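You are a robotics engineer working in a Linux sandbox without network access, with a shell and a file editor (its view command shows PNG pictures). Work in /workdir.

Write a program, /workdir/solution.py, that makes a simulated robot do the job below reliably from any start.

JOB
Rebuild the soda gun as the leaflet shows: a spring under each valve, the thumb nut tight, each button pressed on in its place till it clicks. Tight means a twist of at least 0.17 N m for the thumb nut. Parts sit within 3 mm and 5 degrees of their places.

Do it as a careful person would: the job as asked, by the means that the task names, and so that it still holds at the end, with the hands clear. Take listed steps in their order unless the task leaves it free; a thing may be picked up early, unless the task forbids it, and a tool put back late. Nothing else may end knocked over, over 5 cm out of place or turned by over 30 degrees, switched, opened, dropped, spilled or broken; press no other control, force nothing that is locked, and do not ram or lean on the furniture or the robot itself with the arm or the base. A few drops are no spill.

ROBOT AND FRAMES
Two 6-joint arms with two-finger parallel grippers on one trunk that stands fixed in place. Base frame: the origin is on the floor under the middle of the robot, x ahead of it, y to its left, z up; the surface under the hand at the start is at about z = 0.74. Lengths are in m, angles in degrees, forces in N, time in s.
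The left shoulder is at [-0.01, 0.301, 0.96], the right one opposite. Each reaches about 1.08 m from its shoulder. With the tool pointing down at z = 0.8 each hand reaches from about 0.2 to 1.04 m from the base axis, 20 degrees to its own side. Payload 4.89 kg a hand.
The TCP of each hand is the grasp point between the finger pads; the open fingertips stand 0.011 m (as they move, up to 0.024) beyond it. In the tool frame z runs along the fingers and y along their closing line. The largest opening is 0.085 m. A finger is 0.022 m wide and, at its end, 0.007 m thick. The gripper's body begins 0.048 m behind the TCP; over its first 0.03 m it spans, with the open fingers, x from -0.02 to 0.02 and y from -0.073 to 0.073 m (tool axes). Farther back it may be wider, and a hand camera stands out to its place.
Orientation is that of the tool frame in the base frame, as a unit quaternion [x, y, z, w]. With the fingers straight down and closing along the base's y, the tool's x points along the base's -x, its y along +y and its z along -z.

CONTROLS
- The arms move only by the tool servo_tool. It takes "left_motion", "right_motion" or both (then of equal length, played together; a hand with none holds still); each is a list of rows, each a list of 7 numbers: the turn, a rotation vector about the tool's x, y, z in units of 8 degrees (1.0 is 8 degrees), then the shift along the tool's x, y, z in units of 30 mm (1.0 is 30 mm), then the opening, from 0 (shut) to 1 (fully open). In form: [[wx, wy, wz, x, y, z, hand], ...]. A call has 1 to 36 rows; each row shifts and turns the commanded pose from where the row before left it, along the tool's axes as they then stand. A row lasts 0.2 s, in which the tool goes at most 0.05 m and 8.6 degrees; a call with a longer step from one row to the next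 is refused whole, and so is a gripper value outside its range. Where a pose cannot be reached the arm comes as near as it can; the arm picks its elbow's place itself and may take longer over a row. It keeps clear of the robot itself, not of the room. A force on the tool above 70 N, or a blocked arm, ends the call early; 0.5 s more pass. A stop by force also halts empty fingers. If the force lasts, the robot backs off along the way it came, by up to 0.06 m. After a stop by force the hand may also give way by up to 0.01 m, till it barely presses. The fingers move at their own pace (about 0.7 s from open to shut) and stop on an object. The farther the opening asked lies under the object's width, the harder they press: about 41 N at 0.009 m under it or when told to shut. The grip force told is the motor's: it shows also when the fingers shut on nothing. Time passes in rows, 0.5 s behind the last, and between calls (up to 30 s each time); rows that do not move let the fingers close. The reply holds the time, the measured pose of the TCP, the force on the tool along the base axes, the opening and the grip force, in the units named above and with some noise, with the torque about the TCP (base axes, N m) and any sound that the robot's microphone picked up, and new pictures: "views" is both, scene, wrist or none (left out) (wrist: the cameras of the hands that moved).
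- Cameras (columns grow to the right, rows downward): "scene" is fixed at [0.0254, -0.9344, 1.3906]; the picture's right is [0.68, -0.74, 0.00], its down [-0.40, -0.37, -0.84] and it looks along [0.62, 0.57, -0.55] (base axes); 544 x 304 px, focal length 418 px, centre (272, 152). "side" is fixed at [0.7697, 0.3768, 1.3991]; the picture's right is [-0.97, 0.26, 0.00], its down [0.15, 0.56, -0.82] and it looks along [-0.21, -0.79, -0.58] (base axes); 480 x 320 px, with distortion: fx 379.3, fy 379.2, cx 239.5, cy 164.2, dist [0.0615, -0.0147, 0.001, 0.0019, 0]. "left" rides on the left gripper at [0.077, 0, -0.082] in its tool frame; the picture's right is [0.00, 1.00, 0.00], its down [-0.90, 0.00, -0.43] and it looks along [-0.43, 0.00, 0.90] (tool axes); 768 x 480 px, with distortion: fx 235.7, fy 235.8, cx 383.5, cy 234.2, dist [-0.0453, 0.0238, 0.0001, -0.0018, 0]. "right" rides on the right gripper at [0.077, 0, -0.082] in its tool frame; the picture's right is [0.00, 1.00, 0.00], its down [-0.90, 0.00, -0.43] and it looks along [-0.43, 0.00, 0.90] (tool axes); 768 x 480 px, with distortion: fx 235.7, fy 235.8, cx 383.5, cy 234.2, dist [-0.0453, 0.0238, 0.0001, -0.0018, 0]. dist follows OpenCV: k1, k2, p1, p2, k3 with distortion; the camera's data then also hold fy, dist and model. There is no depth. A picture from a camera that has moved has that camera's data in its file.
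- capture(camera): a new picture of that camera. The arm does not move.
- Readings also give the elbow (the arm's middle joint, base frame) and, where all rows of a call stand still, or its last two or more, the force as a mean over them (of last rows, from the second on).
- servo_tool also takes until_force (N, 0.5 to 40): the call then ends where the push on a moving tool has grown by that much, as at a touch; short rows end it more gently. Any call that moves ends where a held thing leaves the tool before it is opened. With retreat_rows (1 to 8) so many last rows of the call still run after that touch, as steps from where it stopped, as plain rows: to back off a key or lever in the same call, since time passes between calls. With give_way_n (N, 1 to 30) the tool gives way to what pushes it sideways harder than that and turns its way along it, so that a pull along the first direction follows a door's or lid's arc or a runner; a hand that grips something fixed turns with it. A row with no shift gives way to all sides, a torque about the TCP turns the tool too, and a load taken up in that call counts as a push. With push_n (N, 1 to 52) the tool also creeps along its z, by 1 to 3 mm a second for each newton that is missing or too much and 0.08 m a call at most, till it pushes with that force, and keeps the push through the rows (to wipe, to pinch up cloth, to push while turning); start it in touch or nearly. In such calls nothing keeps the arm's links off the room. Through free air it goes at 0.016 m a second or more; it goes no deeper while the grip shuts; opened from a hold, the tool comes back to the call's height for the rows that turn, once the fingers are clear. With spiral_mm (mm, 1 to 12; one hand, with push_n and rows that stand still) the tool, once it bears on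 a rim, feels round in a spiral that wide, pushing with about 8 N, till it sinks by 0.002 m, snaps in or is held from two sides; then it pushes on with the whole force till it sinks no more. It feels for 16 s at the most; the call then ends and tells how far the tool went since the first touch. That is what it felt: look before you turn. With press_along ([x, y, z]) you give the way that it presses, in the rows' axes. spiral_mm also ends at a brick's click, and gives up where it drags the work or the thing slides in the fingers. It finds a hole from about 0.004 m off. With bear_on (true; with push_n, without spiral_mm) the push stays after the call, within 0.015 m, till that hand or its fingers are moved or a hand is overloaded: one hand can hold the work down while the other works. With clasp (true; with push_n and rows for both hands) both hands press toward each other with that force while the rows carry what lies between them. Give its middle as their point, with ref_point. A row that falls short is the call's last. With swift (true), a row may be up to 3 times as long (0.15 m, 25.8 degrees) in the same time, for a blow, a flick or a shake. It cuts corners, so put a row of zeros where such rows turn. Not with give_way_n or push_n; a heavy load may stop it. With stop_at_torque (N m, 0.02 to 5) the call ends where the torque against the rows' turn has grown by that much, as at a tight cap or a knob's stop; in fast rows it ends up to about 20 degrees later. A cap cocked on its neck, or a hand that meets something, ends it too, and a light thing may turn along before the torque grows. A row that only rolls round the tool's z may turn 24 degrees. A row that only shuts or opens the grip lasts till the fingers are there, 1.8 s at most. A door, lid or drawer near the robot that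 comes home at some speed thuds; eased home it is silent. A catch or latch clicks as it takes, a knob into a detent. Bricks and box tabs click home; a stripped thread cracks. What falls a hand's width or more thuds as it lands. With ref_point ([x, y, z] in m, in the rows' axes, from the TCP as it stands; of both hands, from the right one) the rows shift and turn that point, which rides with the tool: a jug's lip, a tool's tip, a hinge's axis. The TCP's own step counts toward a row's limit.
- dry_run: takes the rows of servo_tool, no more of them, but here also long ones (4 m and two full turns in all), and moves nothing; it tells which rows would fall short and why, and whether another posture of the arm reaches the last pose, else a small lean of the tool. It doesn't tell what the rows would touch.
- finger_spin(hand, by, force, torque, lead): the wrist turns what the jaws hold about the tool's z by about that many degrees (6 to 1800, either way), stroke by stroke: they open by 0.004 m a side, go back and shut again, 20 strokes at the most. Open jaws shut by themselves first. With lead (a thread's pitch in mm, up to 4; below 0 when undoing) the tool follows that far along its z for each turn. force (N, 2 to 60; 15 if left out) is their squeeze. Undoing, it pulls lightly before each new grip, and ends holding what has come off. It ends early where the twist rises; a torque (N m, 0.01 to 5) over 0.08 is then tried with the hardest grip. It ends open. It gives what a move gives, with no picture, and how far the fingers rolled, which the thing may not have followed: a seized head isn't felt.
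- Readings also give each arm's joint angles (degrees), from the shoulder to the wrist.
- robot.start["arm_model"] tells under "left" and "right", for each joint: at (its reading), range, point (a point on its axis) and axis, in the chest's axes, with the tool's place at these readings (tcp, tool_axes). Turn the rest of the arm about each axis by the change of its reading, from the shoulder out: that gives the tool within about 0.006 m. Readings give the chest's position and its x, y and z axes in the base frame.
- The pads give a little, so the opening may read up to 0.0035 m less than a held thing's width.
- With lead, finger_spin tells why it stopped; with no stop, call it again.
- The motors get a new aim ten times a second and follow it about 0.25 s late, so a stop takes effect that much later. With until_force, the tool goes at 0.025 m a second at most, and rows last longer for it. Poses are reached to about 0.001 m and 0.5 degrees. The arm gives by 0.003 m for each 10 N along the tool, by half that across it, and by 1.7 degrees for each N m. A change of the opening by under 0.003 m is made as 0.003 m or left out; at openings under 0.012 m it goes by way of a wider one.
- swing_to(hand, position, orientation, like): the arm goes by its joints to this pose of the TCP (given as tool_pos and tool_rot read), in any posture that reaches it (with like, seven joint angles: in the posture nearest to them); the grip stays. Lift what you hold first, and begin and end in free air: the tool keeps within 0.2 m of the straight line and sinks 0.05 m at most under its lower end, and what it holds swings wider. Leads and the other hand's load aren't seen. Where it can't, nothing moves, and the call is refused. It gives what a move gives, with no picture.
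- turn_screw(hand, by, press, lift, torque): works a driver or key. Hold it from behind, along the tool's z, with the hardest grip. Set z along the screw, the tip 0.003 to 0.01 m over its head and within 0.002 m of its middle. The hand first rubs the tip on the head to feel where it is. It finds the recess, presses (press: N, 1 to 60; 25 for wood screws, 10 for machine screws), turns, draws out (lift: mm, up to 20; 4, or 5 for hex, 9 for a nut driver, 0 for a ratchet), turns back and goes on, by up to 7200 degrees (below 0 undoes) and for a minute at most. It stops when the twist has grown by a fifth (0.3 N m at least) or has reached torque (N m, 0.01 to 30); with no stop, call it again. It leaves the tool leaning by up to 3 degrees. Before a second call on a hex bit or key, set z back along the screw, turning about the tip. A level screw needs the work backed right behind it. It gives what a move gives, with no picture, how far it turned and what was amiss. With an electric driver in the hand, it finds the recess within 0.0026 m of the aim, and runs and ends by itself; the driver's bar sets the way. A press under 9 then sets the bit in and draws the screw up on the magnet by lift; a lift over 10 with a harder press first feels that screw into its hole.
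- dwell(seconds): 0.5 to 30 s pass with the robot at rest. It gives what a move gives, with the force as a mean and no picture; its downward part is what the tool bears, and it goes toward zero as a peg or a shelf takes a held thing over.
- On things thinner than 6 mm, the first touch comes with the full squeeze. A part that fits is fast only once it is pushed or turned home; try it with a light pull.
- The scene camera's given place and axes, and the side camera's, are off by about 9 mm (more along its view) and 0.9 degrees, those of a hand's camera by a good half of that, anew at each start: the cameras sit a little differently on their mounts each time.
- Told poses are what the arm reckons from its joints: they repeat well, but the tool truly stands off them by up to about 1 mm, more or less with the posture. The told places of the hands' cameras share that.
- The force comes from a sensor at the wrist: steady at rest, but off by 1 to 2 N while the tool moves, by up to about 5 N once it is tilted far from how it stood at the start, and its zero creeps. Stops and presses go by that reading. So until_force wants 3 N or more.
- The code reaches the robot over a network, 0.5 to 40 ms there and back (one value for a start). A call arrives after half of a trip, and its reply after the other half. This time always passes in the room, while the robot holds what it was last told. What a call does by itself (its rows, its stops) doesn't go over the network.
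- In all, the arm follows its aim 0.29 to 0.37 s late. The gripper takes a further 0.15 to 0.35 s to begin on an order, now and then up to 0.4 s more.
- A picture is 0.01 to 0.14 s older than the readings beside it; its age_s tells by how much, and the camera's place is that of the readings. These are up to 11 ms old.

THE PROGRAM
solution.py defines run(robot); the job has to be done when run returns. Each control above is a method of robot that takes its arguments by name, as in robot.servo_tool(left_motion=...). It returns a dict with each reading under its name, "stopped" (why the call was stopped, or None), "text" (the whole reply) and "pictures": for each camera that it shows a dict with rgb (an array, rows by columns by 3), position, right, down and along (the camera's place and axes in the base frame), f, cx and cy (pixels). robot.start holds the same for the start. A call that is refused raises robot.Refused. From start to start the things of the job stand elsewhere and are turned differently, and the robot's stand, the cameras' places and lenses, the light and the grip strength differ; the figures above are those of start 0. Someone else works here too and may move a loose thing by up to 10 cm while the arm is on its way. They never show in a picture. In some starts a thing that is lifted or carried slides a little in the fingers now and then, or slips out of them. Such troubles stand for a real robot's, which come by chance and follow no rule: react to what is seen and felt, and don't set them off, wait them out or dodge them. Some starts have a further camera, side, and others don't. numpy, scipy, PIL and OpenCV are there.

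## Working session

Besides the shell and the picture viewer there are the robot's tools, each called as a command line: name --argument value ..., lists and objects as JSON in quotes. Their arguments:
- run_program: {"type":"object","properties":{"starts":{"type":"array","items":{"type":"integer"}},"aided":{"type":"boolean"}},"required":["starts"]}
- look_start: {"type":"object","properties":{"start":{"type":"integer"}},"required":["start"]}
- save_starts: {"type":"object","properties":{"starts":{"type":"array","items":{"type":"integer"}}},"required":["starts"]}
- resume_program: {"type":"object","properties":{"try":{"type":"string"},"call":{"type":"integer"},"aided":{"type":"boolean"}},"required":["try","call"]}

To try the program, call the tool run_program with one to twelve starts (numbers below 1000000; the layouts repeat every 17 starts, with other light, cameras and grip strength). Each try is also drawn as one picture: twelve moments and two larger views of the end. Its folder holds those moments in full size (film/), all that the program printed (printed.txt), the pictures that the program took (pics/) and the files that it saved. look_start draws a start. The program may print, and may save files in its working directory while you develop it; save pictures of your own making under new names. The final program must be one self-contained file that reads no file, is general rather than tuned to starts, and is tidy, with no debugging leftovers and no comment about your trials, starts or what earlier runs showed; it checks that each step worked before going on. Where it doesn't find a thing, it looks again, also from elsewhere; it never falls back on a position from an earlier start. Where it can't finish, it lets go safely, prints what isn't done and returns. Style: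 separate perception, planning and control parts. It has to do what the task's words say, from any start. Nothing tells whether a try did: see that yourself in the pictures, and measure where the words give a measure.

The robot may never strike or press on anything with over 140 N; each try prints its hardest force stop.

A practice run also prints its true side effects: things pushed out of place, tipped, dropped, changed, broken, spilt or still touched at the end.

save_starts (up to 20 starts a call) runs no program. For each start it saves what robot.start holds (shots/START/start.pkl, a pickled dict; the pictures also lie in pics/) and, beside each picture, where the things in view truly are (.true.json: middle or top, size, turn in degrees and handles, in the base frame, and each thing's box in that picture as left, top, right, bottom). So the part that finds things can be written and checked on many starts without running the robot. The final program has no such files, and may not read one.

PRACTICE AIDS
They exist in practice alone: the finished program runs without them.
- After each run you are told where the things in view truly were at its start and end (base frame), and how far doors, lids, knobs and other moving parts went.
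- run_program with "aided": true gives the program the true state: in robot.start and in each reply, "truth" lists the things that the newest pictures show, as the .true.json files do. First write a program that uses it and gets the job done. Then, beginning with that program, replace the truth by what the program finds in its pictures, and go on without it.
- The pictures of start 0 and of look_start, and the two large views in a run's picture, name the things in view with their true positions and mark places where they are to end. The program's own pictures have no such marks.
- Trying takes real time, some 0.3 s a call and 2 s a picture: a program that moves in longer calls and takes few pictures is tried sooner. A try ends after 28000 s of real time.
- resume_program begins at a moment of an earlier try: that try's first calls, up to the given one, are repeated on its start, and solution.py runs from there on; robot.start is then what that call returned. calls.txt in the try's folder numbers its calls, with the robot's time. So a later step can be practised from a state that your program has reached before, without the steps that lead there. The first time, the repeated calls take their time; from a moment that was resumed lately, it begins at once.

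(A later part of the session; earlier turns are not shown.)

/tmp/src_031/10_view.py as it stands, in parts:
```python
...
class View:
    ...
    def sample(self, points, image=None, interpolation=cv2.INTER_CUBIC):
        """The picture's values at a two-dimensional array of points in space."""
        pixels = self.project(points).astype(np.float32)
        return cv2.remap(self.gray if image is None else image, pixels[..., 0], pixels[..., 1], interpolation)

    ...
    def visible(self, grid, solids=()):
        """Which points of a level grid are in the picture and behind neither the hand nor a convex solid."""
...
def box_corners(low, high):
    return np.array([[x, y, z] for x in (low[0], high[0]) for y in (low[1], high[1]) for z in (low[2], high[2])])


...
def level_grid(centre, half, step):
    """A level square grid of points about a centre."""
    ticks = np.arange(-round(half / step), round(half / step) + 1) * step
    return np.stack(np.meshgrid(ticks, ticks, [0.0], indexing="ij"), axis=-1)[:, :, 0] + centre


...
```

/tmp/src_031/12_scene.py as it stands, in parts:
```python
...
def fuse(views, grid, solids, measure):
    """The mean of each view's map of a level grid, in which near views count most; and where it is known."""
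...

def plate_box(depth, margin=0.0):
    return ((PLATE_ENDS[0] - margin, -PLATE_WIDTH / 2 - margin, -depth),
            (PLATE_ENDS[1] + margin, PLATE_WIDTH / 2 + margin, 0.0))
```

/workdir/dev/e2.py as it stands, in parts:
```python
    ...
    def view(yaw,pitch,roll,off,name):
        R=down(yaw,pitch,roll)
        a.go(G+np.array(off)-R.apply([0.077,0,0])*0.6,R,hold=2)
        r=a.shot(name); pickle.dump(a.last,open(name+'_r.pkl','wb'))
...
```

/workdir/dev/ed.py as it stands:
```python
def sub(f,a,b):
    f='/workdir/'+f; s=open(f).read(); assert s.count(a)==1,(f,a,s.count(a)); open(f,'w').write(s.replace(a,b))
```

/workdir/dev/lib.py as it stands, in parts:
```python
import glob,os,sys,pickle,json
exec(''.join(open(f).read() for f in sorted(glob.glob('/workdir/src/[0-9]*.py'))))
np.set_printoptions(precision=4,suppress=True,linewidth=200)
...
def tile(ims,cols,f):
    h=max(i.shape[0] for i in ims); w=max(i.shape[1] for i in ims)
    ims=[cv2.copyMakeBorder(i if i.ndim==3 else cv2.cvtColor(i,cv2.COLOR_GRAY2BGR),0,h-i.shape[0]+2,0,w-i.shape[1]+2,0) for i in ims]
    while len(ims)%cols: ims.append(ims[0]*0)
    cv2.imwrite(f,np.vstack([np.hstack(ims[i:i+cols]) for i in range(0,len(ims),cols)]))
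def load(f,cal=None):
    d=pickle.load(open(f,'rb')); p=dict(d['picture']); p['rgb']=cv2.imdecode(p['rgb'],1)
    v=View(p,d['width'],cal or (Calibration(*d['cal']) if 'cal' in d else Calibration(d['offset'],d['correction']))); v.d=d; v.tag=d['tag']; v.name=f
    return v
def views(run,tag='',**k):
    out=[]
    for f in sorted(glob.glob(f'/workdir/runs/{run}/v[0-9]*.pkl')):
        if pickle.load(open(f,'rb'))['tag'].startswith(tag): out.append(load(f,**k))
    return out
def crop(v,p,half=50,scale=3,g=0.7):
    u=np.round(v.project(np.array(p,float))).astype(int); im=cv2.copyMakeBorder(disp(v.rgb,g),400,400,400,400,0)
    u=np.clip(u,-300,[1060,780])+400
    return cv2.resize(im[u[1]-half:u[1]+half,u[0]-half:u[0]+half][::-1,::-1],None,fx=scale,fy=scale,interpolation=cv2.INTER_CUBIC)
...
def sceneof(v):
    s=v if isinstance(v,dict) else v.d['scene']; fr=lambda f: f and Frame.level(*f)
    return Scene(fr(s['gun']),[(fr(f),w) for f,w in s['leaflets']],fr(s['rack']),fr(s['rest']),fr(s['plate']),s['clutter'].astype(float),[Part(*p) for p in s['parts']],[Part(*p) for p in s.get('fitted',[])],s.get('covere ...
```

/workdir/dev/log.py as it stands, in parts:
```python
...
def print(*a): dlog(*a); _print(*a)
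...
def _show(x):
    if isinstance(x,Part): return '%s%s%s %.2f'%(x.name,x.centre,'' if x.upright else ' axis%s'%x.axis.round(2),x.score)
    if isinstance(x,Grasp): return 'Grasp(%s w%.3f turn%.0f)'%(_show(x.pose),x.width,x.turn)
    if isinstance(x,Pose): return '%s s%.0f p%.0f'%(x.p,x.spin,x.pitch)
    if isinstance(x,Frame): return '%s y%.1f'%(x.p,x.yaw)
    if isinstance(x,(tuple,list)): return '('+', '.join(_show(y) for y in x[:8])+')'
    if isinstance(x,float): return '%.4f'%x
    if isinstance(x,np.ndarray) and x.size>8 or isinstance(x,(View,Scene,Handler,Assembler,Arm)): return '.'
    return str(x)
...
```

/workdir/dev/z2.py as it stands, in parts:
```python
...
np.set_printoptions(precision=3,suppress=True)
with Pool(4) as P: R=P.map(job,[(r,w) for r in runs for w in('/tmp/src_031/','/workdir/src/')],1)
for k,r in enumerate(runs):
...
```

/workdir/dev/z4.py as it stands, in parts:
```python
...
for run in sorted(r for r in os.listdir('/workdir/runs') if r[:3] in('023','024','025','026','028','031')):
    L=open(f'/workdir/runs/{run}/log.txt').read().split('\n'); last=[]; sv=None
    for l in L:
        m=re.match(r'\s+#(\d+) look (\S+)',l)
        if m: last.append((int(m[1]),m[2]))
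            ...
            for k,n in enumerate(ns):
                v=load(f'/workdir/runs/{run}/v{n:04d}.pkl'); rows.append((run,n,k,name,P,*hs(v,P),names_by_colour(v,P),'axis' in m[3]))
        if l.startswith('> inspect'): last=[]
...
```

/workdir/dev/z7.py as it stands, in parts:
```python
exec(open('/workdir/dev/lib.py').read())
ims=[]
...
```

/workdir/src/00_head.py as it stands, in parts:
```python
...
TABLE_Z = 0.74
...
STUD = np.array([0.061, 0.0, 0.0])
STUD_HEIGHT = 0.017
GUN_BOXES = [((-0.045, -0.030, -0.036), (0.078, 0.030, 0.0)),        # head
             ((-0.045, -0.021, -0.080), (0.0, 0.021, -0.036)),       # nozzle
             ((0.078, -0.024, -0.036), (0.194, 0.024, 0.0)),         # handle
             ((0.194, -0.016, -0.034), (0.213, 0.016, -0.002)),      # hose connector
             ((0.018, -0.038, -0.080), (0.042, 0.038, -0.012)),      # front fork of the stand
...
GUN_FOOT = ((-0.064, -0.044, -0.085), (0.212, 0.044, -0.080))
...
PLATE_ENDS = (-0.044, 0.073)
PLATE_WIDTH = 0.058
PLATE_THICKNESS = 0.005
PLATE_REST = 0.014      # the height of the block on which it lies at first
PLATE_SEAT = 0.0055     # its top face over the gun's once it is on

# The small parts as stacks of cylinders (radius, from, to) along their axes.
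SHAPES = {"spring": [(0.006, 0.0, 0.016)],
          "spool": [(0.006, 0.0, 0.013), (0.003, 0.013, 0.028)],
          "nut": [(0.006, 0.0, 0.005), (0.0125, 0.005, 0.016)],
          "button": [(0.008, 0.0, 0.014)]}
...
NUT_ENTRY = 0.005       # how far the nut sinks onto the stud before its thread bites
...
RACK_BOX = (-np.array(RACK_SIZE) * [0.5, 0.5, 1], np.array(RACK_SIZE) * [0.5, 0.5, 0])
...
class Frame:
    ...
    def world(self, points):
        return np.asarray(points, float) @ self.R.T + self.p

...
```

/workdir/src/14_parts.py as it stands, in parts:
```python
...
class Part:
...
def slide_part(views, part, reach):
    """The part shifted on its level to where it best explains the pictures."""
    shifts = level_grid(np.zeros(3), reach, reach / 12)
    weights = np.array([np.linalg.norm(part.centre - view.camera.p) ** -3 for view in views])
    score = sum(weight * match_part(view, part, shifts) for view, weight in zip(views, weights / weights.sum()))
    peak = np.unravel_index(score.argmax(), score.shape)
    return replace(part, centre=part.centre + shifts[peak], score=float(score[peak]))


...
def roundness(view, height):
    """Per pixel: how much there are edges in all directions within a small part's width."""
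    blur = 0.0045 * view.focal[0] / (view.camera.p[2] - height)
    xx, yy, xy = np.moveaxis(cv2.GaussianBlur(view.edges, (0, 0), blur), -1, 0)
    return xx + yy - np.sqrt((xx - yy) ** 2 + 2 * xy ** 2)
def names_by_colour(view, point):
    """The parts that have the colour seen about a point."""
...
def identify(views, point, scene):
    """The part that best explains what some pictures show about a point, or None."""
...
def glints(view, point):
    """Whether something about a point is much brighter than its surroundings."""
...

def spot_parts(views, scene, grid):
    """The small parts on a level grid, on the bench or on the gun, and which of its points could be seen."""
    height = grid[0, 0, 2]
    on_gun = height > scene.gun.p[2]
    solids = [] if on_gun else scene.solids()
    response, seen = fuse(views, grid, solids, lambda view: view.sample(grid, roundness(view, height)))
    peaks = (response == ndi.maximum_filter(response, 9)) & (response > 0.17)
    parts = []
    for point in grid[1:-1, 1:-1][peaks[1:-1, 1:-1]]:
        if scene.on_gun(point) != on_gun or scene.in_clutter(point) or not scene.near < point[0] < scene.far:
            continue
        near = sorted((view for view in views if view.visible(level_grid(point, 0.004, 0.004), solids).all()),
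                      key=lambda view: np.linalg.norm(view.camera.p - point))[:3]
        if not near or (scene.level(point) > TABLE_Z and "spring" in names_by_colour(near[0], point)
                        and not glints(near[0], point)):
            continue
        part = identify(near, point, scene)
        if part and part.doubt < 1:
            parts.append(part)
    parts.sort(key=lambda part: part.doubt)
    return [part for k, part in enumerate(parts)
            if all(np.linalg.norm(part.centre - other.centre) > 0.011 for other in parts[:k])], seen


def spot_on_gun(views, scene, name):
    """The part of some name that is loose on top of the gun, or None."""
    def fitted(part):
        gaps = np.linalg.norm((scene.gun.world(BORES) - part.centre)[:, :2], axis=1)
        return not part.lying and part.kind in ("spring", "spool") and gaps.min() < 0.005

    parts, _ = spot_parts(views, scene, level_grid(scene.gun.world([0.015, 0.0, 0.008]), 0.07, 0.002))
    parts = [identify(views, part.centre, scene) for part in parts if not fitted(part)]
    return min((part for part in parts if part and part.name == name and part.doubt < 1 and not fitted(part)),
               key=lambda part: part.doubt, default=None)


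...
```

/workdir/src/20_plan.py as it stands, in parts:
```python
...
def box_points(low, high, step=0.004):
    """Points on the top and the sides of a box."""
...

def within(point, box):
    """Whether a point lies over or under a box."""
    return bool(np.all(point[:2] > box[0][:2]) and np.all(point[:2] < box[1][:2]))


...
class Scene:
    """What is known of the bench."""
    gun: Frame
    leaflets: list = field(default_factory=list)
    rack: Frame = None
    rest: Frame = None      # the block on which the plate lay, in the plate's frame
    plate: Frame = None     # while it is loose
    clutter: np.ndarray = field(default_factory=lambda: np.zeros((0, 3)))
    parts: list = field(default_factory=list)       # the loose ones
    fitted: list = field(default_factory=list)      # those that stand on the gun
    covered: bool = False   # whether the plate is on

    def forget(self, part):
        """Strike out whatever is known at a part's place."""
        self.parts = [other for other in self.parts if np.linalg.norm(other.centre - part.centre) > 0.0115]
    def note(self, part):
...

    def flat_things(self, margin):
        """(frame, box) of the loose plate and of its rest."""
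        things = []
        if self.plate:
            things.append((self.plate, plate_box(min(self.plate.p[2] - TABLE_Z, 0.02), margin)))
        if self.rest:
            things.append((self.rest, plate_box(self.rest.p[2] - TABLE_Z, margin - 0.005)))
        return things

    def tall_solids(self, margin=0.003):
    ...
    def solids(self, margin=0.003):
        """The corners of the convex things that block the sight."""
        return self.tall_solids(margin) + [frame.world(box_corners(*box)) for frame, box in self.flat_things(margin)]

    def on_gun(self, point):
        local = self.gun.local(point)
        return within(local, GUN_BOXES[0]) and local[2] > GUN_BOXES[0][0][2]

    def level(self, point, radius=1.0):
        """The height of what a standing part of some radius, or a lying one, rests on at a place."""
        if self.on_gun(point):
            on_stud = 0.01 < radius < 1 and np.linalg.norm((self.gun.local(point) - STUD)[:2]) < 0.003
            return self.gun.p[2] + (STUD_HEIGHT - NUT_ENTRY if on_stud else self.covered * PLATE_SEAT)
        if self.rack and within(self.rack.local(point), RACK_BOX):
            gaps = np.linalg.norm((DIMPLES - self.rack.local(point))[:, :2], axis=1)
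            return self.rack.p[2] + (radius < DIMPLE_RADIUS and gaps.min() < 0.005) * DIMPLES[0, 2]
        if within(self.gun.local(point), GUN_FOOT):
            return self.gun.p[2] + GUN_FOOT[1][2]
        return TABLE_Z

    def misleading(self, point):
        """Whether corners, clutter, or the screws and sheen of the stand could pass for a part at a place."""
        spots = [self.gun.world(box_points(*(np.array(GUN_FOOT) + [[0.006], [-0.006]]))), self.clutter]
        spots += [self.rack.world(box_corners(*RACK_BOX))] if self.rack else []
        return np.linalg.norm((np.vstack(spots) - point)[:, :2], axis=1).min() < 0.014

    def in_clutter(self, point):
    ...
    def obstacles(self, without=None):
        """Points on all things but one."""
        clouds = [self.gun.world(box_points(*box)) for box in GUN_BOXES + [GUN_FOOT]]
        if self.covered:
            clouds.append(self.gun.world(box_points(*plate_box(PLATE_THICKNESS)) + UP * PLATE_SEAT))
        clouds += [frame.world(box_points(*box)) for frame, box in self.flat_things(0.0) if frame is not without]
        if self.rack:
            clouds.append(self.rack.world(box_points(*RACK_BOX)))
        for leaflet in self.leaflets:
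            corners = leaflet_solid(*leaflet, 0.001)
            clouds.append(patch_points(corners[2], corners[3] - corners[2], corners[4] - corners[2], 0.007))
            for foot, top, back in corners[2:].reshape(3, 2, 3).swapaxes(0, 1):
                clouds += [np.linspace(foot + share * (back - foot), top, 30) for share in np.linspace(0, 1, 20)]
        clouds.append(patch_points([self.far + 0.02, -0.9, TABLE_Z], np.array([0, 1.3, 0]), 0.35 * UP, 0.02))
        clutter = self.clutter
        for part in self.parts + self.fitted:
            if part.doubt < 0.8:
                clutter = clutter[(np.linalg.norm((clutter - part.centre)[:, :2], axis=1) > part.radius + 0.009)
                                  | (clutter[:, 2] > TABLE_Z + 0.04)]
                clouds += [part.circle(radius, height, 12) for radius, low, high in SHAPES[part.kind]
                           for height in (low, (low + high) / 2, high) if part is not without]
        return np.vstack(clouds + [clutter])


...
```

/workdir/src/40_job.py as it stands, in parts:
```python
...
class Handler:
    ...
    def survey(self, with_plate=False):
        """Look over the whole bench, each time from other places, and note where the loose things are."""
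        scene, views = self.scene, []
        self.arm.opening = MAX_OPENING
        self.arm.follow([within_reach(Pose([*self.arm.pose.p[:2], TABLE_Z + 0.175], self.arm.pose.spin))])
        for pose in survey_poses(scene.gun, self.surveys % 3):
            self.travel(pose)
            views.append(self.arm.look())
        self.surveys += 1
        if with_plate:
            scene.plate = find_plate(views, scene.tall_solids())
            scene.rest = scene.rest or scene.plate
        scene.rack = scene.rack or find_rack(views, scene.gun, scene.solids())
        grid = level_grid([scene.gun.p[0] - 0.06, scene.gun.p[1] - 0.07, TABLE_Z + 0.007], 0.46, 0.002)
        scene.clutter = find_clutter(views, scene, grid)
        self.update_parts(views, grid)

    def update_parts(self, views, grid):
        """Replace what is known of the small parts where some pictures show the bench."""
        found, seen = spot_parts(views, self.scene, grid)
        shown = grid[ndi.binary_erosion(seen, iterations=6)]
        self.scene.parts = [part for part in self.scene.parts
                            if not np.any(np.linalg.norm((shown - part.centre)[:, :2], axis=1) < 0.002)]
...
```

View /tmp/a.png

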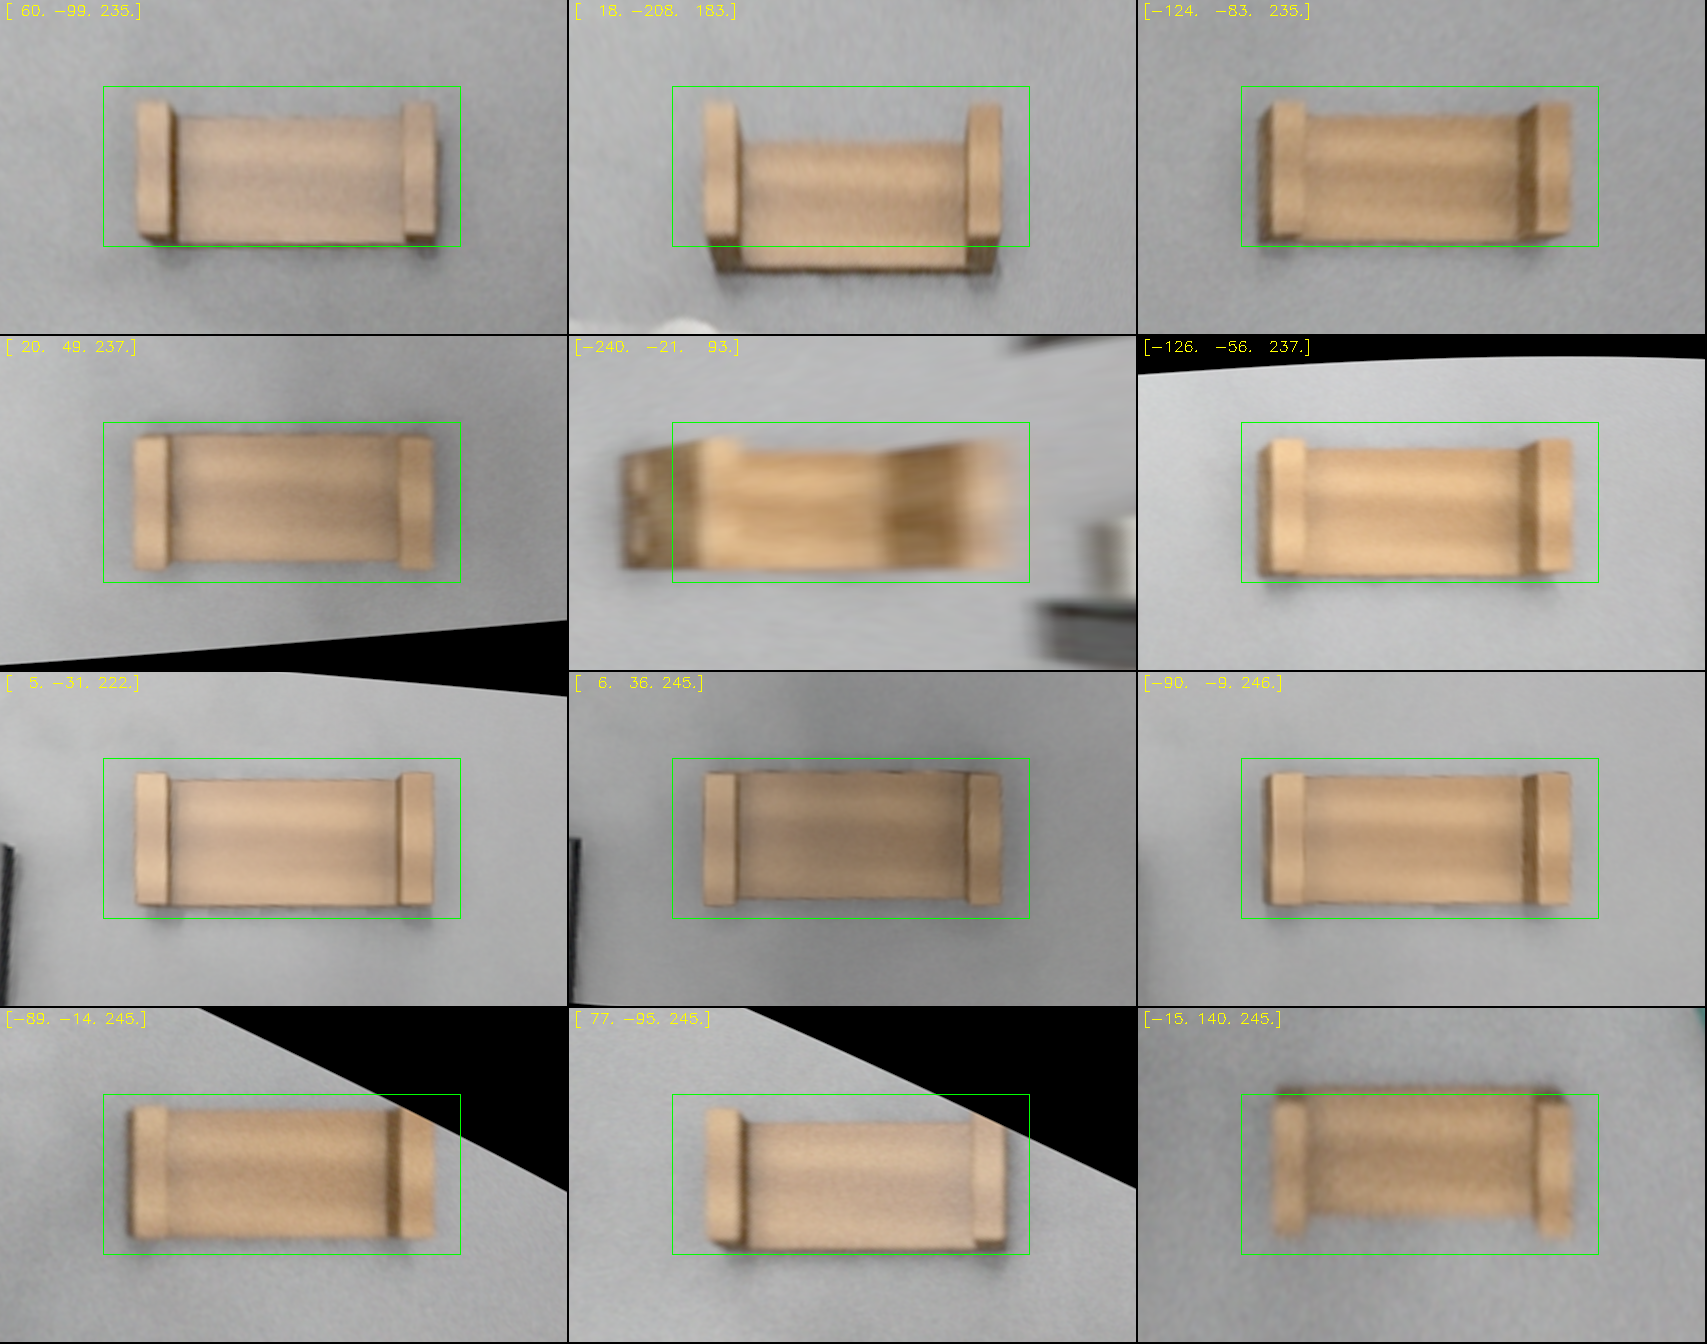

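```bash
cd /workdir && python3 - <<'E'
exec(open('dev/ed.py').read())
sub('src/00_head.py','''GUN_BOXES = [((-0.045, -0.030, -0.036), (0.078, 0.030, 0.0)),        # head
             ((-0.045, -0.021, -0.080), (0.0, 0.021, -0.036)),       # nozzle
             ((0.078, -0.024, -0.036), (0.194, 0.024, 0.0)),         # handle
''','''GUN_HEAD = ((-0.045, -0.030, -0.036), (0.078, 0.030, 0.0))
GUN_HANDLE = ((0.078, -0.024, -0.036), (0.194, 0.024, -0.003))
GUN_BOXES = [GUN_HEAD, GUN_HANDLE,
             ((-0.045, -0.021, -0.080), (0.0, 0.021, -0.036)),       # nozzle
''')
sub('src/00_head.py','''PLATE_REST = 0.014      # the height of the block on which it lies at first
PLATE_SEAT = 0.0055     # its top face over the gun's once it is on
''','''PLATE_SEAT = 0.0055     # its top face over the gun's once it is on
PLATE_REST = 0.014      # the height of the wooden rest on which it lies at first
REST_BOXES = [((-0.031, -0.021, -0.019), (-0.019, 0.021, -0.005)),   # the rest's two rails and its floor
              ((0.049, -0.021, -0.019), (0.061, 0.021, -0.005)),
              ((-0.019, -0.021, -0.019), (0.049, 0.021, -0.0155))]
''')
sub('src/12_scene.py','''def plate_box(depth, margin=0.0):
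    return ((PLATE_ENDS[0] - margin, -PLATE_WIDTH / 2 - margin, -depth),
            (PLATE_ENDS[1] + margin, PLATE_WIDTH / 2 + margin, 0.0))''','''def plate_box(depth):
    return (PLATE_ENDS[0], -PLATE_WIDTH / 2, -depth), (PLATE_ENDS[1], PLATE_WIDTH / 2, 0.0)''')
sub('src/20_plan.py','''def within(point, box):''','''def widened(box, margin):
    return np.array(box) + np.outer([-1, 1], [margin, margin, 0.0])


def within(point, box):''')
sub('src/20_plan.py','''    rest: Frame = None      # the block on which the plate lay, in the plate's frame
''','''    rest: Frame = None      # the plate's frame as it lay on its rest
''')
sub('src/20_plan.py','''    def flat_things(self, margin):
        """(frame, box) of the loose plate and of its rest."""
        things = []
        if self.plate:
            things.append((self.plate, plate_box(min(self.plate.p[2] - TABLE_Z, 0.02), margin)))
        if self.rest:
            things.append((self.rest, plate_box(self.rest.p[2] - TABLE_Z, margin - 0.005)))
        return things
''','''    def flat_things(self):
        """(frame, box) of the loose plate and of the pieces of its rest."""
        things = [(self.plate, plate_box(min(self.plate.p[2] - TABLE_Z, 0.02)))] if self.plate else []
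        return things + [(self.rest, box) for box in REST_BOXES if self.rest]
''')
sub('src/20_plan.py','''        return self.tall_solids(margin) + [frame.world(box_corners(*box)) for frame, box in self.flat_things(margin)]
''','''        return self.tall_solids(margin) + [frame.world(box_corners(*widened(box, margin)))
                                           for frame, box in self.flat_things()]
''')
sub('src/20_plan.py','''        return within(local, GUN_BOXES[0]) and local[2] > GUN_BOXES[0][0][2]
''','''        return local[2] > GUN_HEAD[0][2] and (within(local, GUN_HEAD) or within(local, GUN_HANDLE))
''')
sub('src/20_plan.py','''        if self.on_gun(point):
            on_stud = 0.01 < radius < 1 and np.linalg.norm((self.gun.local(point) - STUD)[:2]) < 0.003
            return self.gun.p[2] + (STUD_HEIGHT - NUT_ENTRY if on_stud else self.covered * PLATE_SEAT)
''','''        if self.on_gun(point):
            local = self.gun.local(point)
            if 0.01 < radius < 1 and np.linalg.norm((local - STUD)[:2]) < 0.003:
                return self.gun.p[2] + STUD_HEIGHT - NUT_ENTRY
            return self.gun.p[2] + (self.covered * PLATE_SEAT if within(local, GUN_HEAD) else GUN_HANDLE[1][2])
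''')
sub('src/20_plan.py','''        if within(self.gun.local(point), GUN_FOOT):
            return self.gun.p[2] + GUN_FOOT[1][2]
        return TABLE_Z
''','''        tops = [frame.p[2] + box[1][2] for frame, box in self.flat_things() + [(self.gun, GUN_FOOT)]
                if within(frame.local(point), box)]
        return max([TABLE_Z] + tops)
''')
sub('src/20_plan.py','''        """Whether corners, clutter, or the screws and sheen of the stand could pass for a part at a place."""
        spots = [self.gun.world(box_points(*(np.array(GUN_FOOT) + [[0.006], [-0.006]]))), self.clutter]
        spots += [self.rack.world(box_corners(*RACK_BOX))] if self.rack else []
        return np.linalg.norm((np.vstack(spots) - point)[:, :2], axis=1).min() < 0.014
''','''        """Whether the corners, holes, screws or sheen of other things could pass for a part at a place."""
        spots = np.vstack([self.clutter] + ([self.rack.world(box_corners(*RACK_BOX))] if self.rack else []))
        return bool(np.any(np.linalg.norm((spots - point)[:, :2], axis=1) < 0.014)) or any(
            within(frame.local(point), widened(box, 0.007))
            for frame, box in self.flat_things() + [(self.gun, GUN_FOOT)])
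''')
sub('src/20_plan.py','self.flat_things(0.0) if','self.flat_things() if')
sub('src/14_parts.py','''def spot_parts(views, scene, grid):
    """The small parts on a level grid, on the bench or on the gun, and which of its points could be seen."""
    height = grid[0, 0, 2]
    on_gun = height > scene.gun.p[2]
    solids = [] if on_gun else scene.solids()
''','''def showing(views, point, solids=()):
    """Those of some views that have a free sight of a point."""
    return [view for view in views if view.visible(level_grid(point, 0.004, 0.004), solids).all()]


def spot_parts(views, scene, grid):
    """The small parts whose middles are about on a level grid, and which of its points could be seen."""
    height = grid[0, 0, 2]
    solids = [solid for solid in scene.solids() if solid[:, 2].max() > height and height < scene.gun.p[2]]
''')
sub('src/14_parts.py','''        if scene.on_gun(point) != on_gun or scene.in_clutter(point) or not scene.near < point[0] < scene.far:
            continue
        near = sorted((view for view in views if view.visible(level_grid(point, 0.004, 0.004), solids).all()),
                      key=lambda view: np.linalg.norm(view.camera.p - point))[:3]
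        if not near or (scene.level(point) > TABLE_Z and "spring" in names_by_colour(near[0], point)
                        and not glints(near[0], point)):
            continue
''','''        level = scene.level(point)
        if not -0.006 < height - level < 0.02 or scene.in_clutter(point) or not scene.near < point[0] < scene.far:
            continue
        near = sorted(showing(views, point, solids), key=lambda view: np.linalg.norm(view.camera.p - point))[:3]
        if not near or level > TABLE_Z and "spring" in names_by_colour(near[0], point) and not glints(near[0], point):
            continue
''')
sub('src/14_parts.py','''    parts, _ = spot_parts(views, scene, level_grid(scene.gun.world([0.015, 0.0, 0.008]), 0.07, 0.002))
    parts = [identify(views, part.centre, scene) for part in parts if not fitted(part)]
''','''    parts, _ = spot_parts(views, scene, level_grid(scene.gun.world([0.075, 0.0, 0.008]), 0.126, 0.002))
    parts = [identify(showing(views, part.centre) or views, part.centre, scene) for part in parts if not fitted(part)]
''')
sub('src/40_job.py','''        self.update_parts(views, grid)

    def update_parts''','''        self.update_parts(views, grid)
        if scene.plate and not with_plate:
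            grid = level_grid(scene.plate.world([np.mean(PLATE_ENDS), 0.0, 0.007]), 0.066, 0.002)
            for part in spot_parts(views, scene, grid)[0]:
                scene.note(part)

    def update_parts''')
E
grep -n "plate_box(" src/*.py
cat > dev/z8.py <<'E'
import sys,os
src=open('/workdir/dev/lib.py').read(); Gs=[]
for w in('/tmp/src_031/','/workdir/src/'):
    G={}; exec(src.replace('/workdir/src/',w),G); Gs.append(G)
import numpy as np,re,glob,pickle
for run in sorted(r for r in os.listdir('/workdir/runs') if r[:3] in('025','026','028','031')):
    last=[]
    for l in open(f'/workdir/runs/{run}/log.txt'):
        m=re.match(r'\s+#(\d+) look (\S+)',l)
        if m: last.append(int(m[1]))
        if l.startswith('> spot_on_gun'):
            print(run,last[-5],l.strip())
            for G in Gs:
                vs=[G['load'](f'/workdir/runs/{run}/v{n:04d}.pkl') for n in last[-5:]]; sc=G['sceneof'](vs[-1]); o=[]
                sp=G['spot_parts']; memo={}
                def sp2(*a):
                    if not memo: memo[0]=sp(*a)
                    return memo[0]
                G['spot_parts']=sp2
                for name in {p.name for p in sp2(vs,sc,G['level_grid'](sc.gun.world([0.075 if G is Gs[1] else 0.015,0,0.008]),0.126 if G is Gs[1] else 0.07,0.002))[0]}:
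                    p=G['spot_on_gun'](vs,sc,name)
                    if p: o.append('%s%s%s %.2f'%(name,sc.gun.local(p.centre).round(3),'L' if p.lying else '',p.score))
                G['spot_parts']=sp
                print('     ',sorted(o),flush=True)
E
timeout 570 python3 dev/z8.py
```

```text
src/12_scene.py:162:def plate_box(depth):
src/20_plan.py:52:        things = [(self.plate, plate_box(min(self.plate.p[2] - TABLE_Z, 0.02)))] if self.plate else []
src/20_plan.py:107:            clouds.append(self.gun.world(box_points(*plate_box(PLATE_THICKNESS)) + UP * PLATE_SEAT))
src/20_plan.py:172:        points = held.world(box_corners(*plate_box(PLATE_THICKNESS)))
028_start5101 127 > spot_on_gun  -> None 2.6s
      []
      []
028_start5101 188 > spot_on_gun  -> None 4.8s
      []
      []
028_start5103 130 > spot_on_gun  -> None 3.3s
      []
      []
028_start5105 172 > spot_on_gun  -> None 9.2s
      []
      []
031_start5100 213 > spot_on_gun  -> None 8.9s
      []
      []
031_start5100 391 > spot_on_gun  -> None 15.8s
      ['nut[0.061 0.    0.02 ] 0.64', 'orange[ 0.026 -0.014  0.012] 0.76', 'red[0.026 0.014 0.012] 0.73', 'yellow[0.    0.014 0.012] 0.71']
      ['nut[0.061 0.    0.02 ] 0.64', 'orange[ 0.026 -0.014  0.012] 0.76', 'red[0.026 0.014 0.012] 0.73', 'yellow[0.    0.014 0.012] 0.71']
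031_start5102 118 > spot_on_gun  -> None 2.5s
      []
      []
031_start5104 442 > spot_on_gun  -> None 19.5s
      ['green[-0.    -0.013  0.012] 0.71', 'nut[ 0.06  -0.     0.013] 0.73', 'orange[ 0.025 -0.013  0.012] 0.76', 'red[0.026 0.015 0.012] 0.74', 'yellow[-0.     0.015  0.012] 0.73']
      ['green[-0.    -0.013  0.012] 0.71', 'nut[ 0.06  -0.     0.013] 0.73', 'orange[ 0.025 -0.013  0.012] 0.76', 'red[0.026 0.015 0.012] 0.74', 'yellow[-0.     0.015  0.012] 0.73']
031_start5110 171 > spot_on_gun  -> None 5.3s
      []
      []
```

```bash
cd /workdir && cat > dev/z9.py <<'E'
exec(open('/workdir/dev/lib.py').read())
ims=[]
for run,n in(('031_start5100',391),('031_start5104',442)):
    vs=[v for v in views(run) if int(v.name[-8:-4])>=n][:5]; sc=sceneof(vs[-1]); P=sc.gun.world([-0.026,0.014,0.008])
    grid=level_grid(sc.gun.world([0.075,0,0.008]),0.126,0.002)
    resp,seen=fuse(vs,grid,[],lambda view: view.sample(grid, roundness(view, grid[0,0,2])))
    peaks=(resp==ndi.maximum_filter(resp,9))&(resp>0.1)
    for pt,r in zip(grid[peaks],resp[peaks]):
        if np.linalg.norm(pt-P)<0.015:
            near=sorted(showing(vs,pt),key=lambda v:np.linalg.norm(v.camera.p-pt))[:3]
            print(sc.gun.local(pt),r,[names_by_colour(v,pt) for v in near],[glints(v,pt) for v in near],identify(near,pt,sc))
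    print('direct',identify(vs,P,sc))
    ims+=[crop(v,P,60,3) for v in vs]
tile(ims,5,'/tmp/a.png')
E
python3 dev/z9.py
```

```text
[-0.025   0.0261  0.008 ] 0.40886623694674445 [['spring', 'white'], ['spring', 'white'], ['spring', 'white']] [np.False_, np.True_, np.True_] Part(name='white', centre=array([ 0.7043, -0.2426,  0.8375]), axis=array([0., 0., 1.]), score=0.5489341087653902)
direct Part(name='white', centre=array([ 0.7042, -0.2426,  0.8375]), axis=array([0., 0., 1.]), score=0.5295725021049453)
[-0.025   0.0259  0.008 ] 0.4006898371923558 [['spring', 'white'], ['spring', 'white'], ['spring', 'white']] [np.False_, np.True_, np.True_] Part(name='white', centre=array([ 0.7544, -0.1428,  0.8375]), axis=array([0., 0., 1.]), score=0.57863015835775)
direct Part(name='white', centre=array([ 0.7544, -0.1428,  0.8375]), axis=array([0., 0., 1.]), score=0.5504418950567019)
```

View /tmp/a.png

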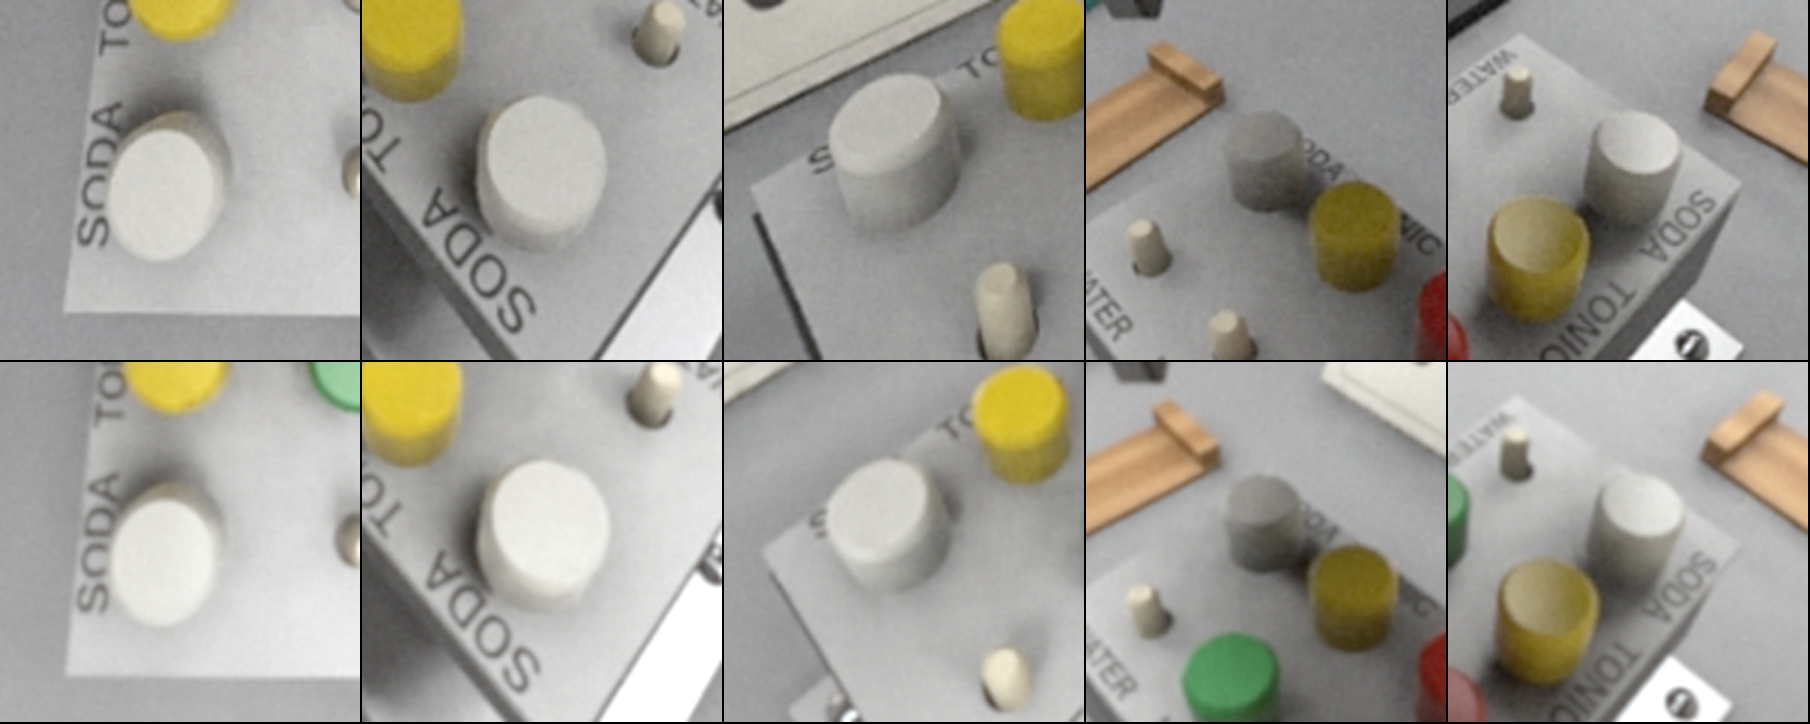

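```bash
cd /workdir && cat > dev/z10.py <<'E'
exec(open('/workdir/dev/lib.py').read())
from multiprocessing import Pool
def job(run):
    fs=sorted(glob.glob(f'/workdir/runs/{run}/v[0-9]*.pkl')); tags=[pickle.load(open(f,'rb'))['tag'] for f in fs]; groups=[]; cur=[]
    for k,(f,t) in enumerate(zip(fs,tags)):
        if t=='survey': cur.append(f)
        if cur and (t!='survey' or k==len(fs)-1): groups.append((cur,f)); cur=[]
    out=[]
    for cur,nxt in groups[1:3]:
        vs=[load(f) for f in cur]; sc=sceneof(load(nxt)); o=[]
        grids=[('foot',level_grid([*sc.gun.world([0.075,0,0])[:2],0.747],0.15,0.002))]
        grids.append(('plate',level_grid(sc.plate.world([0.0145,0,0.007]),0.066,0.002)) if sc.plate else ('rest',level_grid([*sc.rest.world([0.0145,0,0])[:2],0.747],0.06,0.002)))
        for lab,grid in grids:
            height=grid[0,0,2]; solids=[s for s in sc.solids() if s[:,2].max()>height]
            resp,seen=fuse(vs,grid,solids,lambda view: view.sample(grid, roundness(view, height)))
            peaks=(resp==ndi.maximum_filter(resp,9))&(resp>0.17); found=[]
            for pt in grid[peaks]:
                fr,box=(sc.gun,GUN_FOOT) if lab=='foot' else (sc.plate or sc.rest,plate_box(0))
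                if not within(fr.local(pt),box) or not -0.006<height-sc.level(pt)<0.02: continue
                near=sorted(showing(vs,pt,solids),key=lambda v:np.linalg.norm(v.camera.p-pt))[:3]
                if not near: continue
                p=identify(near,pt,sc)
                if p and p.doubt<1: o.append('   %s %s %s%s d%.2f glint %s'%(lab,p.name,fr.local(p.centre).round(3),'L' if p.lying else '',p.doubt,''.join('x' if glints(v,pt) else '.' for v in near)))
        out.append(run+' '+cur[0][-8:-4]+'\n'+'\n'.join(o))
    return out
with Pool(2) as P:
    for o in P.imap(job,sorted(r for r in os.listdir('/workdir/runs') if r[:3] in('028','031'))):
        for s in o: print(s,flush=True)
E
OMP_NUM_THREADS=1 timeout 570 python3 dev/z10.py
```

```text
028_start5101 0199
   foot spring [ 0.201 -0.04  -0.072] d0.58 glint x..
   foot spring [-0.058 -0.03  -0.074]L d0.25 glint .x.
   foot spring [ 0.204  0.035 -0.074]L d0.47 glint xx
   foot spring [-0.057  0.038 -0.072] d0.58 glint x..
   foot white [-0.016  0.038 -0.072]L d0.94 glint x..
   plate spring [ 0.001 -0.021  0.006]L d0.94 glint ...
028_start5103 0185
   foot spring [ 0.201 -0.039 -0.072] d0.48 glint x..
   foot spring [-0.058 -0.031 -0.074]L d0.22 glint .x.
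   foot white [ 0.209 -0.003 -0.072]L d0.83 glint ..
   foot white [ 0.192  0.025 -0.073] d0.87 glint xx
   foot spring [-0.058  0.038 -0.072] d0.63 glint x.x
   foot white [-0.018  0.032 -0.073] d0.87 glint x.x
   plate spool [-0.029 -0.024  0.006]L d0.89 glint xxx
   plate white [-0.018 -0.038  0.008]L d0.70 glint ...
   plate spring [ 0.    -0.02   0.006]L d0.85 glint ...
   plate spring [ 0.028 -0.016  0.008] d0.99 glint ...
028_start5105 0183
   foot white [ 0.204 -0.04  -0.072]L d0.71 glint x..
   foot spring [-0.056 -0.036 -0.074]L d0.17 glint .x.
   foot white [ 0.219 -0.007 -0.072]L d0.65 glint ..
   foot spring [ 0.2    0.032 -0.072] d0.07 glint x
   foot spring [ 0.2    0.033 -0.072] d0.31 glint x.
   foot spring [-0.057  0.037 -0.072] d0.45 glint xxx
   foot white [-0.055  0.038 -0.073] d0.48 glint x.
   foot white [-0.012  0.038 -0.072]L d0.77 glint x..
   foot spring [ 0.073  0.045 -0.077] d0.81 glint ..
   plate spring [-0.024 -0.029  0.006]L d0.69 glint ...
   plate spring [ 0.001 -0.02   0.006]L d0.71 glint ...
   plate spring [ 0.027 -0.014  0.008] d0.74 glint ...
   plate spring [0.026 0.015 0.008] d0.87 glint ...
   plate spring [ 0.061 -0.     0.008] d0.83 glint ...
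   plate white [ 0.082 -0.012  0.008]L d0.53 glint xx
   plate white [0.065 0.021 0.008]L d0.58 glint xx
028_start5105 0251
   foot spring [ 0.205 -0.039 -0.072] d0.18 glint xxx
   foot spring [-0.053 -0.039 -0.072] d0.48 glint xx.
   foot white [ 0.206 -0.029 -0.072]L d0.59 glint xx.
   foot spring [ 0.207  0.035 -0.074]L d0.27 glint xx.
   foot white [ 0.133  0.038 -0.072]L d0.63 glint xx
   foot spring [-0.054  0.037 -0.072] d0.54 glint .xx
   foot white [-0.018  0.031 -0.072]L d0.63 glint xx
   foot white [-0.016  0.035 -0.073] d0.87 glint x.
   plate spring [-0.029 -0.027  0.006]L d0.94 glint xxx
   plate spring [-0.023 -0.03   0.006]L d0.79 glint ...
   plate spring [-0.001 -0.03   0.006]L d0.75 glint ...
   plate spring [-0.     0.017  0.008] d0.94 glint ...
   plate spring [ 0.024 -0.021  0.006]L d0.75 glint ...
028_start5113 0116
   foot spring [ 0.202 -0.04  -0.072] d0.68 glint x..
   foot spring [-0.054 -0.034 -0.072] d0.39 glint .x.
   foot white [ 0.217 -0.006 -0.072]L d0.82 glint ..
   foot spring [ 0.204  0.034 -0.074]L d-0.13 glint x
   foot white [-0.055  0.037 -0.073] d0.85 glint x.x
   foot white [-0.018  0.031 -0.073] d0.79 glint x.x
   plate spring [ 0.001 -0.015  0.008] d0.98 glint ...
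   plate spring [ 0.027 -0.016  0.008] d0.84 glint ...
028_start5113 0165
   foot spring [ 0.205 -0.029 -0.074]L d0.02 glint ...
   foot spring [-0.054 -0.039 -0.072] d0.49 glint ...
   foot white [ 0.203 -0.028 -0.072]L d0.58 glint xxx
   foot spring [-0.051  0.033 -0.074]L d-0.72 glint x
   foot spring [ 0.206  0.035 -0.074]L d0.28 glint xx.
   foot white [ 0.129  0.039 -0.073] d0.59 glint xx
   foot white [-0.029  0.036 -0.072]L d0.71 glint .x
   plate white [-0.034 -0.022  0.008]L d0.94 glint xxx
   plate spring [-0.025  0.015  0.008] d0.95 glint ...
   plate spring [0.001 0.016 0.008] d0.83 glint ...
   plate spring [ 0.001 -0.021  0.006]L d0.95 glint ...
   plate spring [0.026 0.016 0.008] d0.78 glint ...
031_start5100 0224
   foot spring [ 0.201 -0.04  -0.072] d0.65 glint x..
   foot spring [-0.057 -0.031 -0.074]L d0.43 glint .x.
   foot spring [ 0.204  0.036 -0.074]L d0.61 glint xx
   foot spring [-0.055  0.038 -0.074]L d0.70 glint x.x
   foot white [-0.054  0.037 -0.073] d0.65 glint x.
031_start5100 0407
   foot spring [ 0.205 -0.028 -0.074]L d0.04 glint xxx
   foot spring [-0.053 -0.039 -0.072] d0.68 glint .xx
   foot white [ 0.205 -0.029 -0.072]L d0.61 glint xx.
   foot white [ 0.129  0.04  -0.072]L d0.61 glint xxx
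   foot spring [-0.053  0.037 -0.072] d0.92 glint xxx
   foot spring [ 0.207  0.036 -0.074]L d0.11 glint xx.
   foot white [-0.011  0.037 -0.073] d0.77 glint .xx
031_start5102 0152
   foot spring [ 0.199 -0.033 -0.072] d0.63 glint x..
   foot spring [-0.058 -0.036 -0.074]L d0.34 glint .xx
   foot spring [ 0.205 -0.014 -0.072] d0.13 glint xxx
   foot white [ 0.204  0.037 -0.073] d0.28 glint x
   foot spring [ 0.205  0.036 -0.074]L d0.32 glint xx
   foot spring [-0.058  0.038 -0.072] d0.52 glint xxx
   foot white [-0.01   0.038 -0.072]L d0.96 glint xx.
   plate spring [-0.027 -0.014  0.008] d0.94 glint ...
   plate spring [ 0.001 -0.019  0.006]L d0.76 glint ...
   plate spring [ 0.027 -0.019  0.006]L d0.90 glint ...
031_start5102 0209
   foot spring [-0.052 -0.034 -0.072] d0.66 glint .x.
   foot spring [ 0.206 -0.037 -0.072] d0.27 glint xxx
   foot spring [ 0.206 -0.029 -0.074]L d0.20 glint xxx
   foot white [ 0.131  0.038 -0.073] d0.66 glint xx
   foot spring [ 0.207  0.035 -0.074]L d0.11 glint xx.
   foot spring [-0.053  0.037 -0.072] d0.78 glint xxx
   foot white [-0.02   0.03  -0.072]L d0.80 glint xx
   foot white [-0.015  0.031 -0.073] d0.88 glint xx
   foot spring [ 0.074  0.044 -0.072] d0.54 glint xx
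   foot spring [ 0.074  0.043 -0.072] d0.49 glint x.
   plate spring [ 0.001 -0.021  0.006]L d0.73 glint ...
031_start5104 0339
   foot spring [ 0.203 -0.039 -0.072] d0.50 glint xx.
   foot spring [-0.056 -0.036 -0.074]L d0.29 glint .x.
   foot white [ 0.21  -0.003 -0.072]L d0.77 glint .
   foot white [ 0.11   0.017 -0.073] d0.68 glint .
   foot white [ 0.192  0.023 -0.073] d0.63 glint xx
   foot white [-0.055  0.038 -0.073] d0.74 glint x..
   foot white [-0.034  0.039 -0.073] d0.85 glint x.
   foot white [-0.016  0.037 -0.072]L d0.77 glint x.x
031_start5104 0457
   foot spring [ 0.205 -0.039 -0.072] d-0.01 glint ...
   foot spring [-0.052 -0.034 -0.072] d0.54 glint .x.
   foot white [ 0.207 -0.019 -0.072]L d0.82 glint x..
   foot white [ 0.093  0.026 -0.073] d0.94 glint .
   foot white [ 0.127  0.037 -0.072]L d0.91 glint .x
   foot spring [ 0.206  0.035 -0.074]L d0.17 glint xx.
   foot spring [-0.052  0.036 -0.074]L d0.54 glint xxx
   foot white [-0.017  0.032 -0.072]L d0.73 glint xx
031_start5106 0307
   foot spring [-0.053 -0.035 -0.072] d0.14 glint xx.
   foot spring [ 0.203 -0.038 -0.072] d0.31 glint .x.
   foot spring [ 0.215  0.001 -0.074]L d0.52 glint x..
   foot spring [ 0.204  0.036 -0.072] d0.44 glint xxx
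   foot spring [-0.053  0.036 -0.072] d0.59 glint xxx
   foot white [-0.024  0.036 -0.072]L d0.88 glint .xx
031_start5107 0101
   foot spring [ 0.203 -0.038 -0.072] d0.64 glint x..
   foot spring [-0.058 -0.03  -0.074]L d0.41 glint ...
   foot white [ 0.203 -0.023 -0.072]L d0.86 glint x..
   foot spring [ 0.204  0.036 -0.074]L d0.27 glint x.
   foot spring [-0.059  0.034 -0.074]L d0.77 glint x..
   foot white [-0.025  0.037 -0.072]L d0.95 glint x.
   foot white [-0.023  0.037 -0.072]L d0.90 glint x..
   plate white [-0.036  0.022  0.008]L d0.81 glint xxx
   plate white [-0.036  0.022  0.008]L d0.82 glint ...
   plate spring [ 0.    -0.02   0.006]L d0.99 glint ...
   plate spring [ 0.062 -0.001  0.008] d0.86 glint ...
031_start5109 0308
   foot spring [ 0.201 -0.038 -0.072] d0.65 glint x..
   foot spring [-0.058 -0.03  -0.074]L d0.21 glint ...
   foot white [ 0.218 -0.004 -0.072]L d0.85 glint ..
   foot spring [ 0.203  0.036 -0.074]L d0.44 glint xx
   foot white [-0.056  0.038 -0.073] d0.86 glint x..
   foot white [-0.016  0.038 -0.073] d0.92 glint x.x
031_start5110 0212
   foot spring [ 0.202 -0.039 -0.072] d0.61 glint xx.
   foot spring [-0.058 -0.031 -0.074]L d0.23 glint ...
   foot white [ 0.194  0.011 -0.073] d0.43 glint .
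   foot spring [ 0.204  0.036 -0.074]L d0.48 glint xx
   foot spring [-0.058  0.038 -0.072] d0.59 glint x..
   foot white [-0.05   0.037 -0.072]L d0.75 glint x.
   foot white [-0.006  0.039 -0.073] d0.81 glint x.x
```

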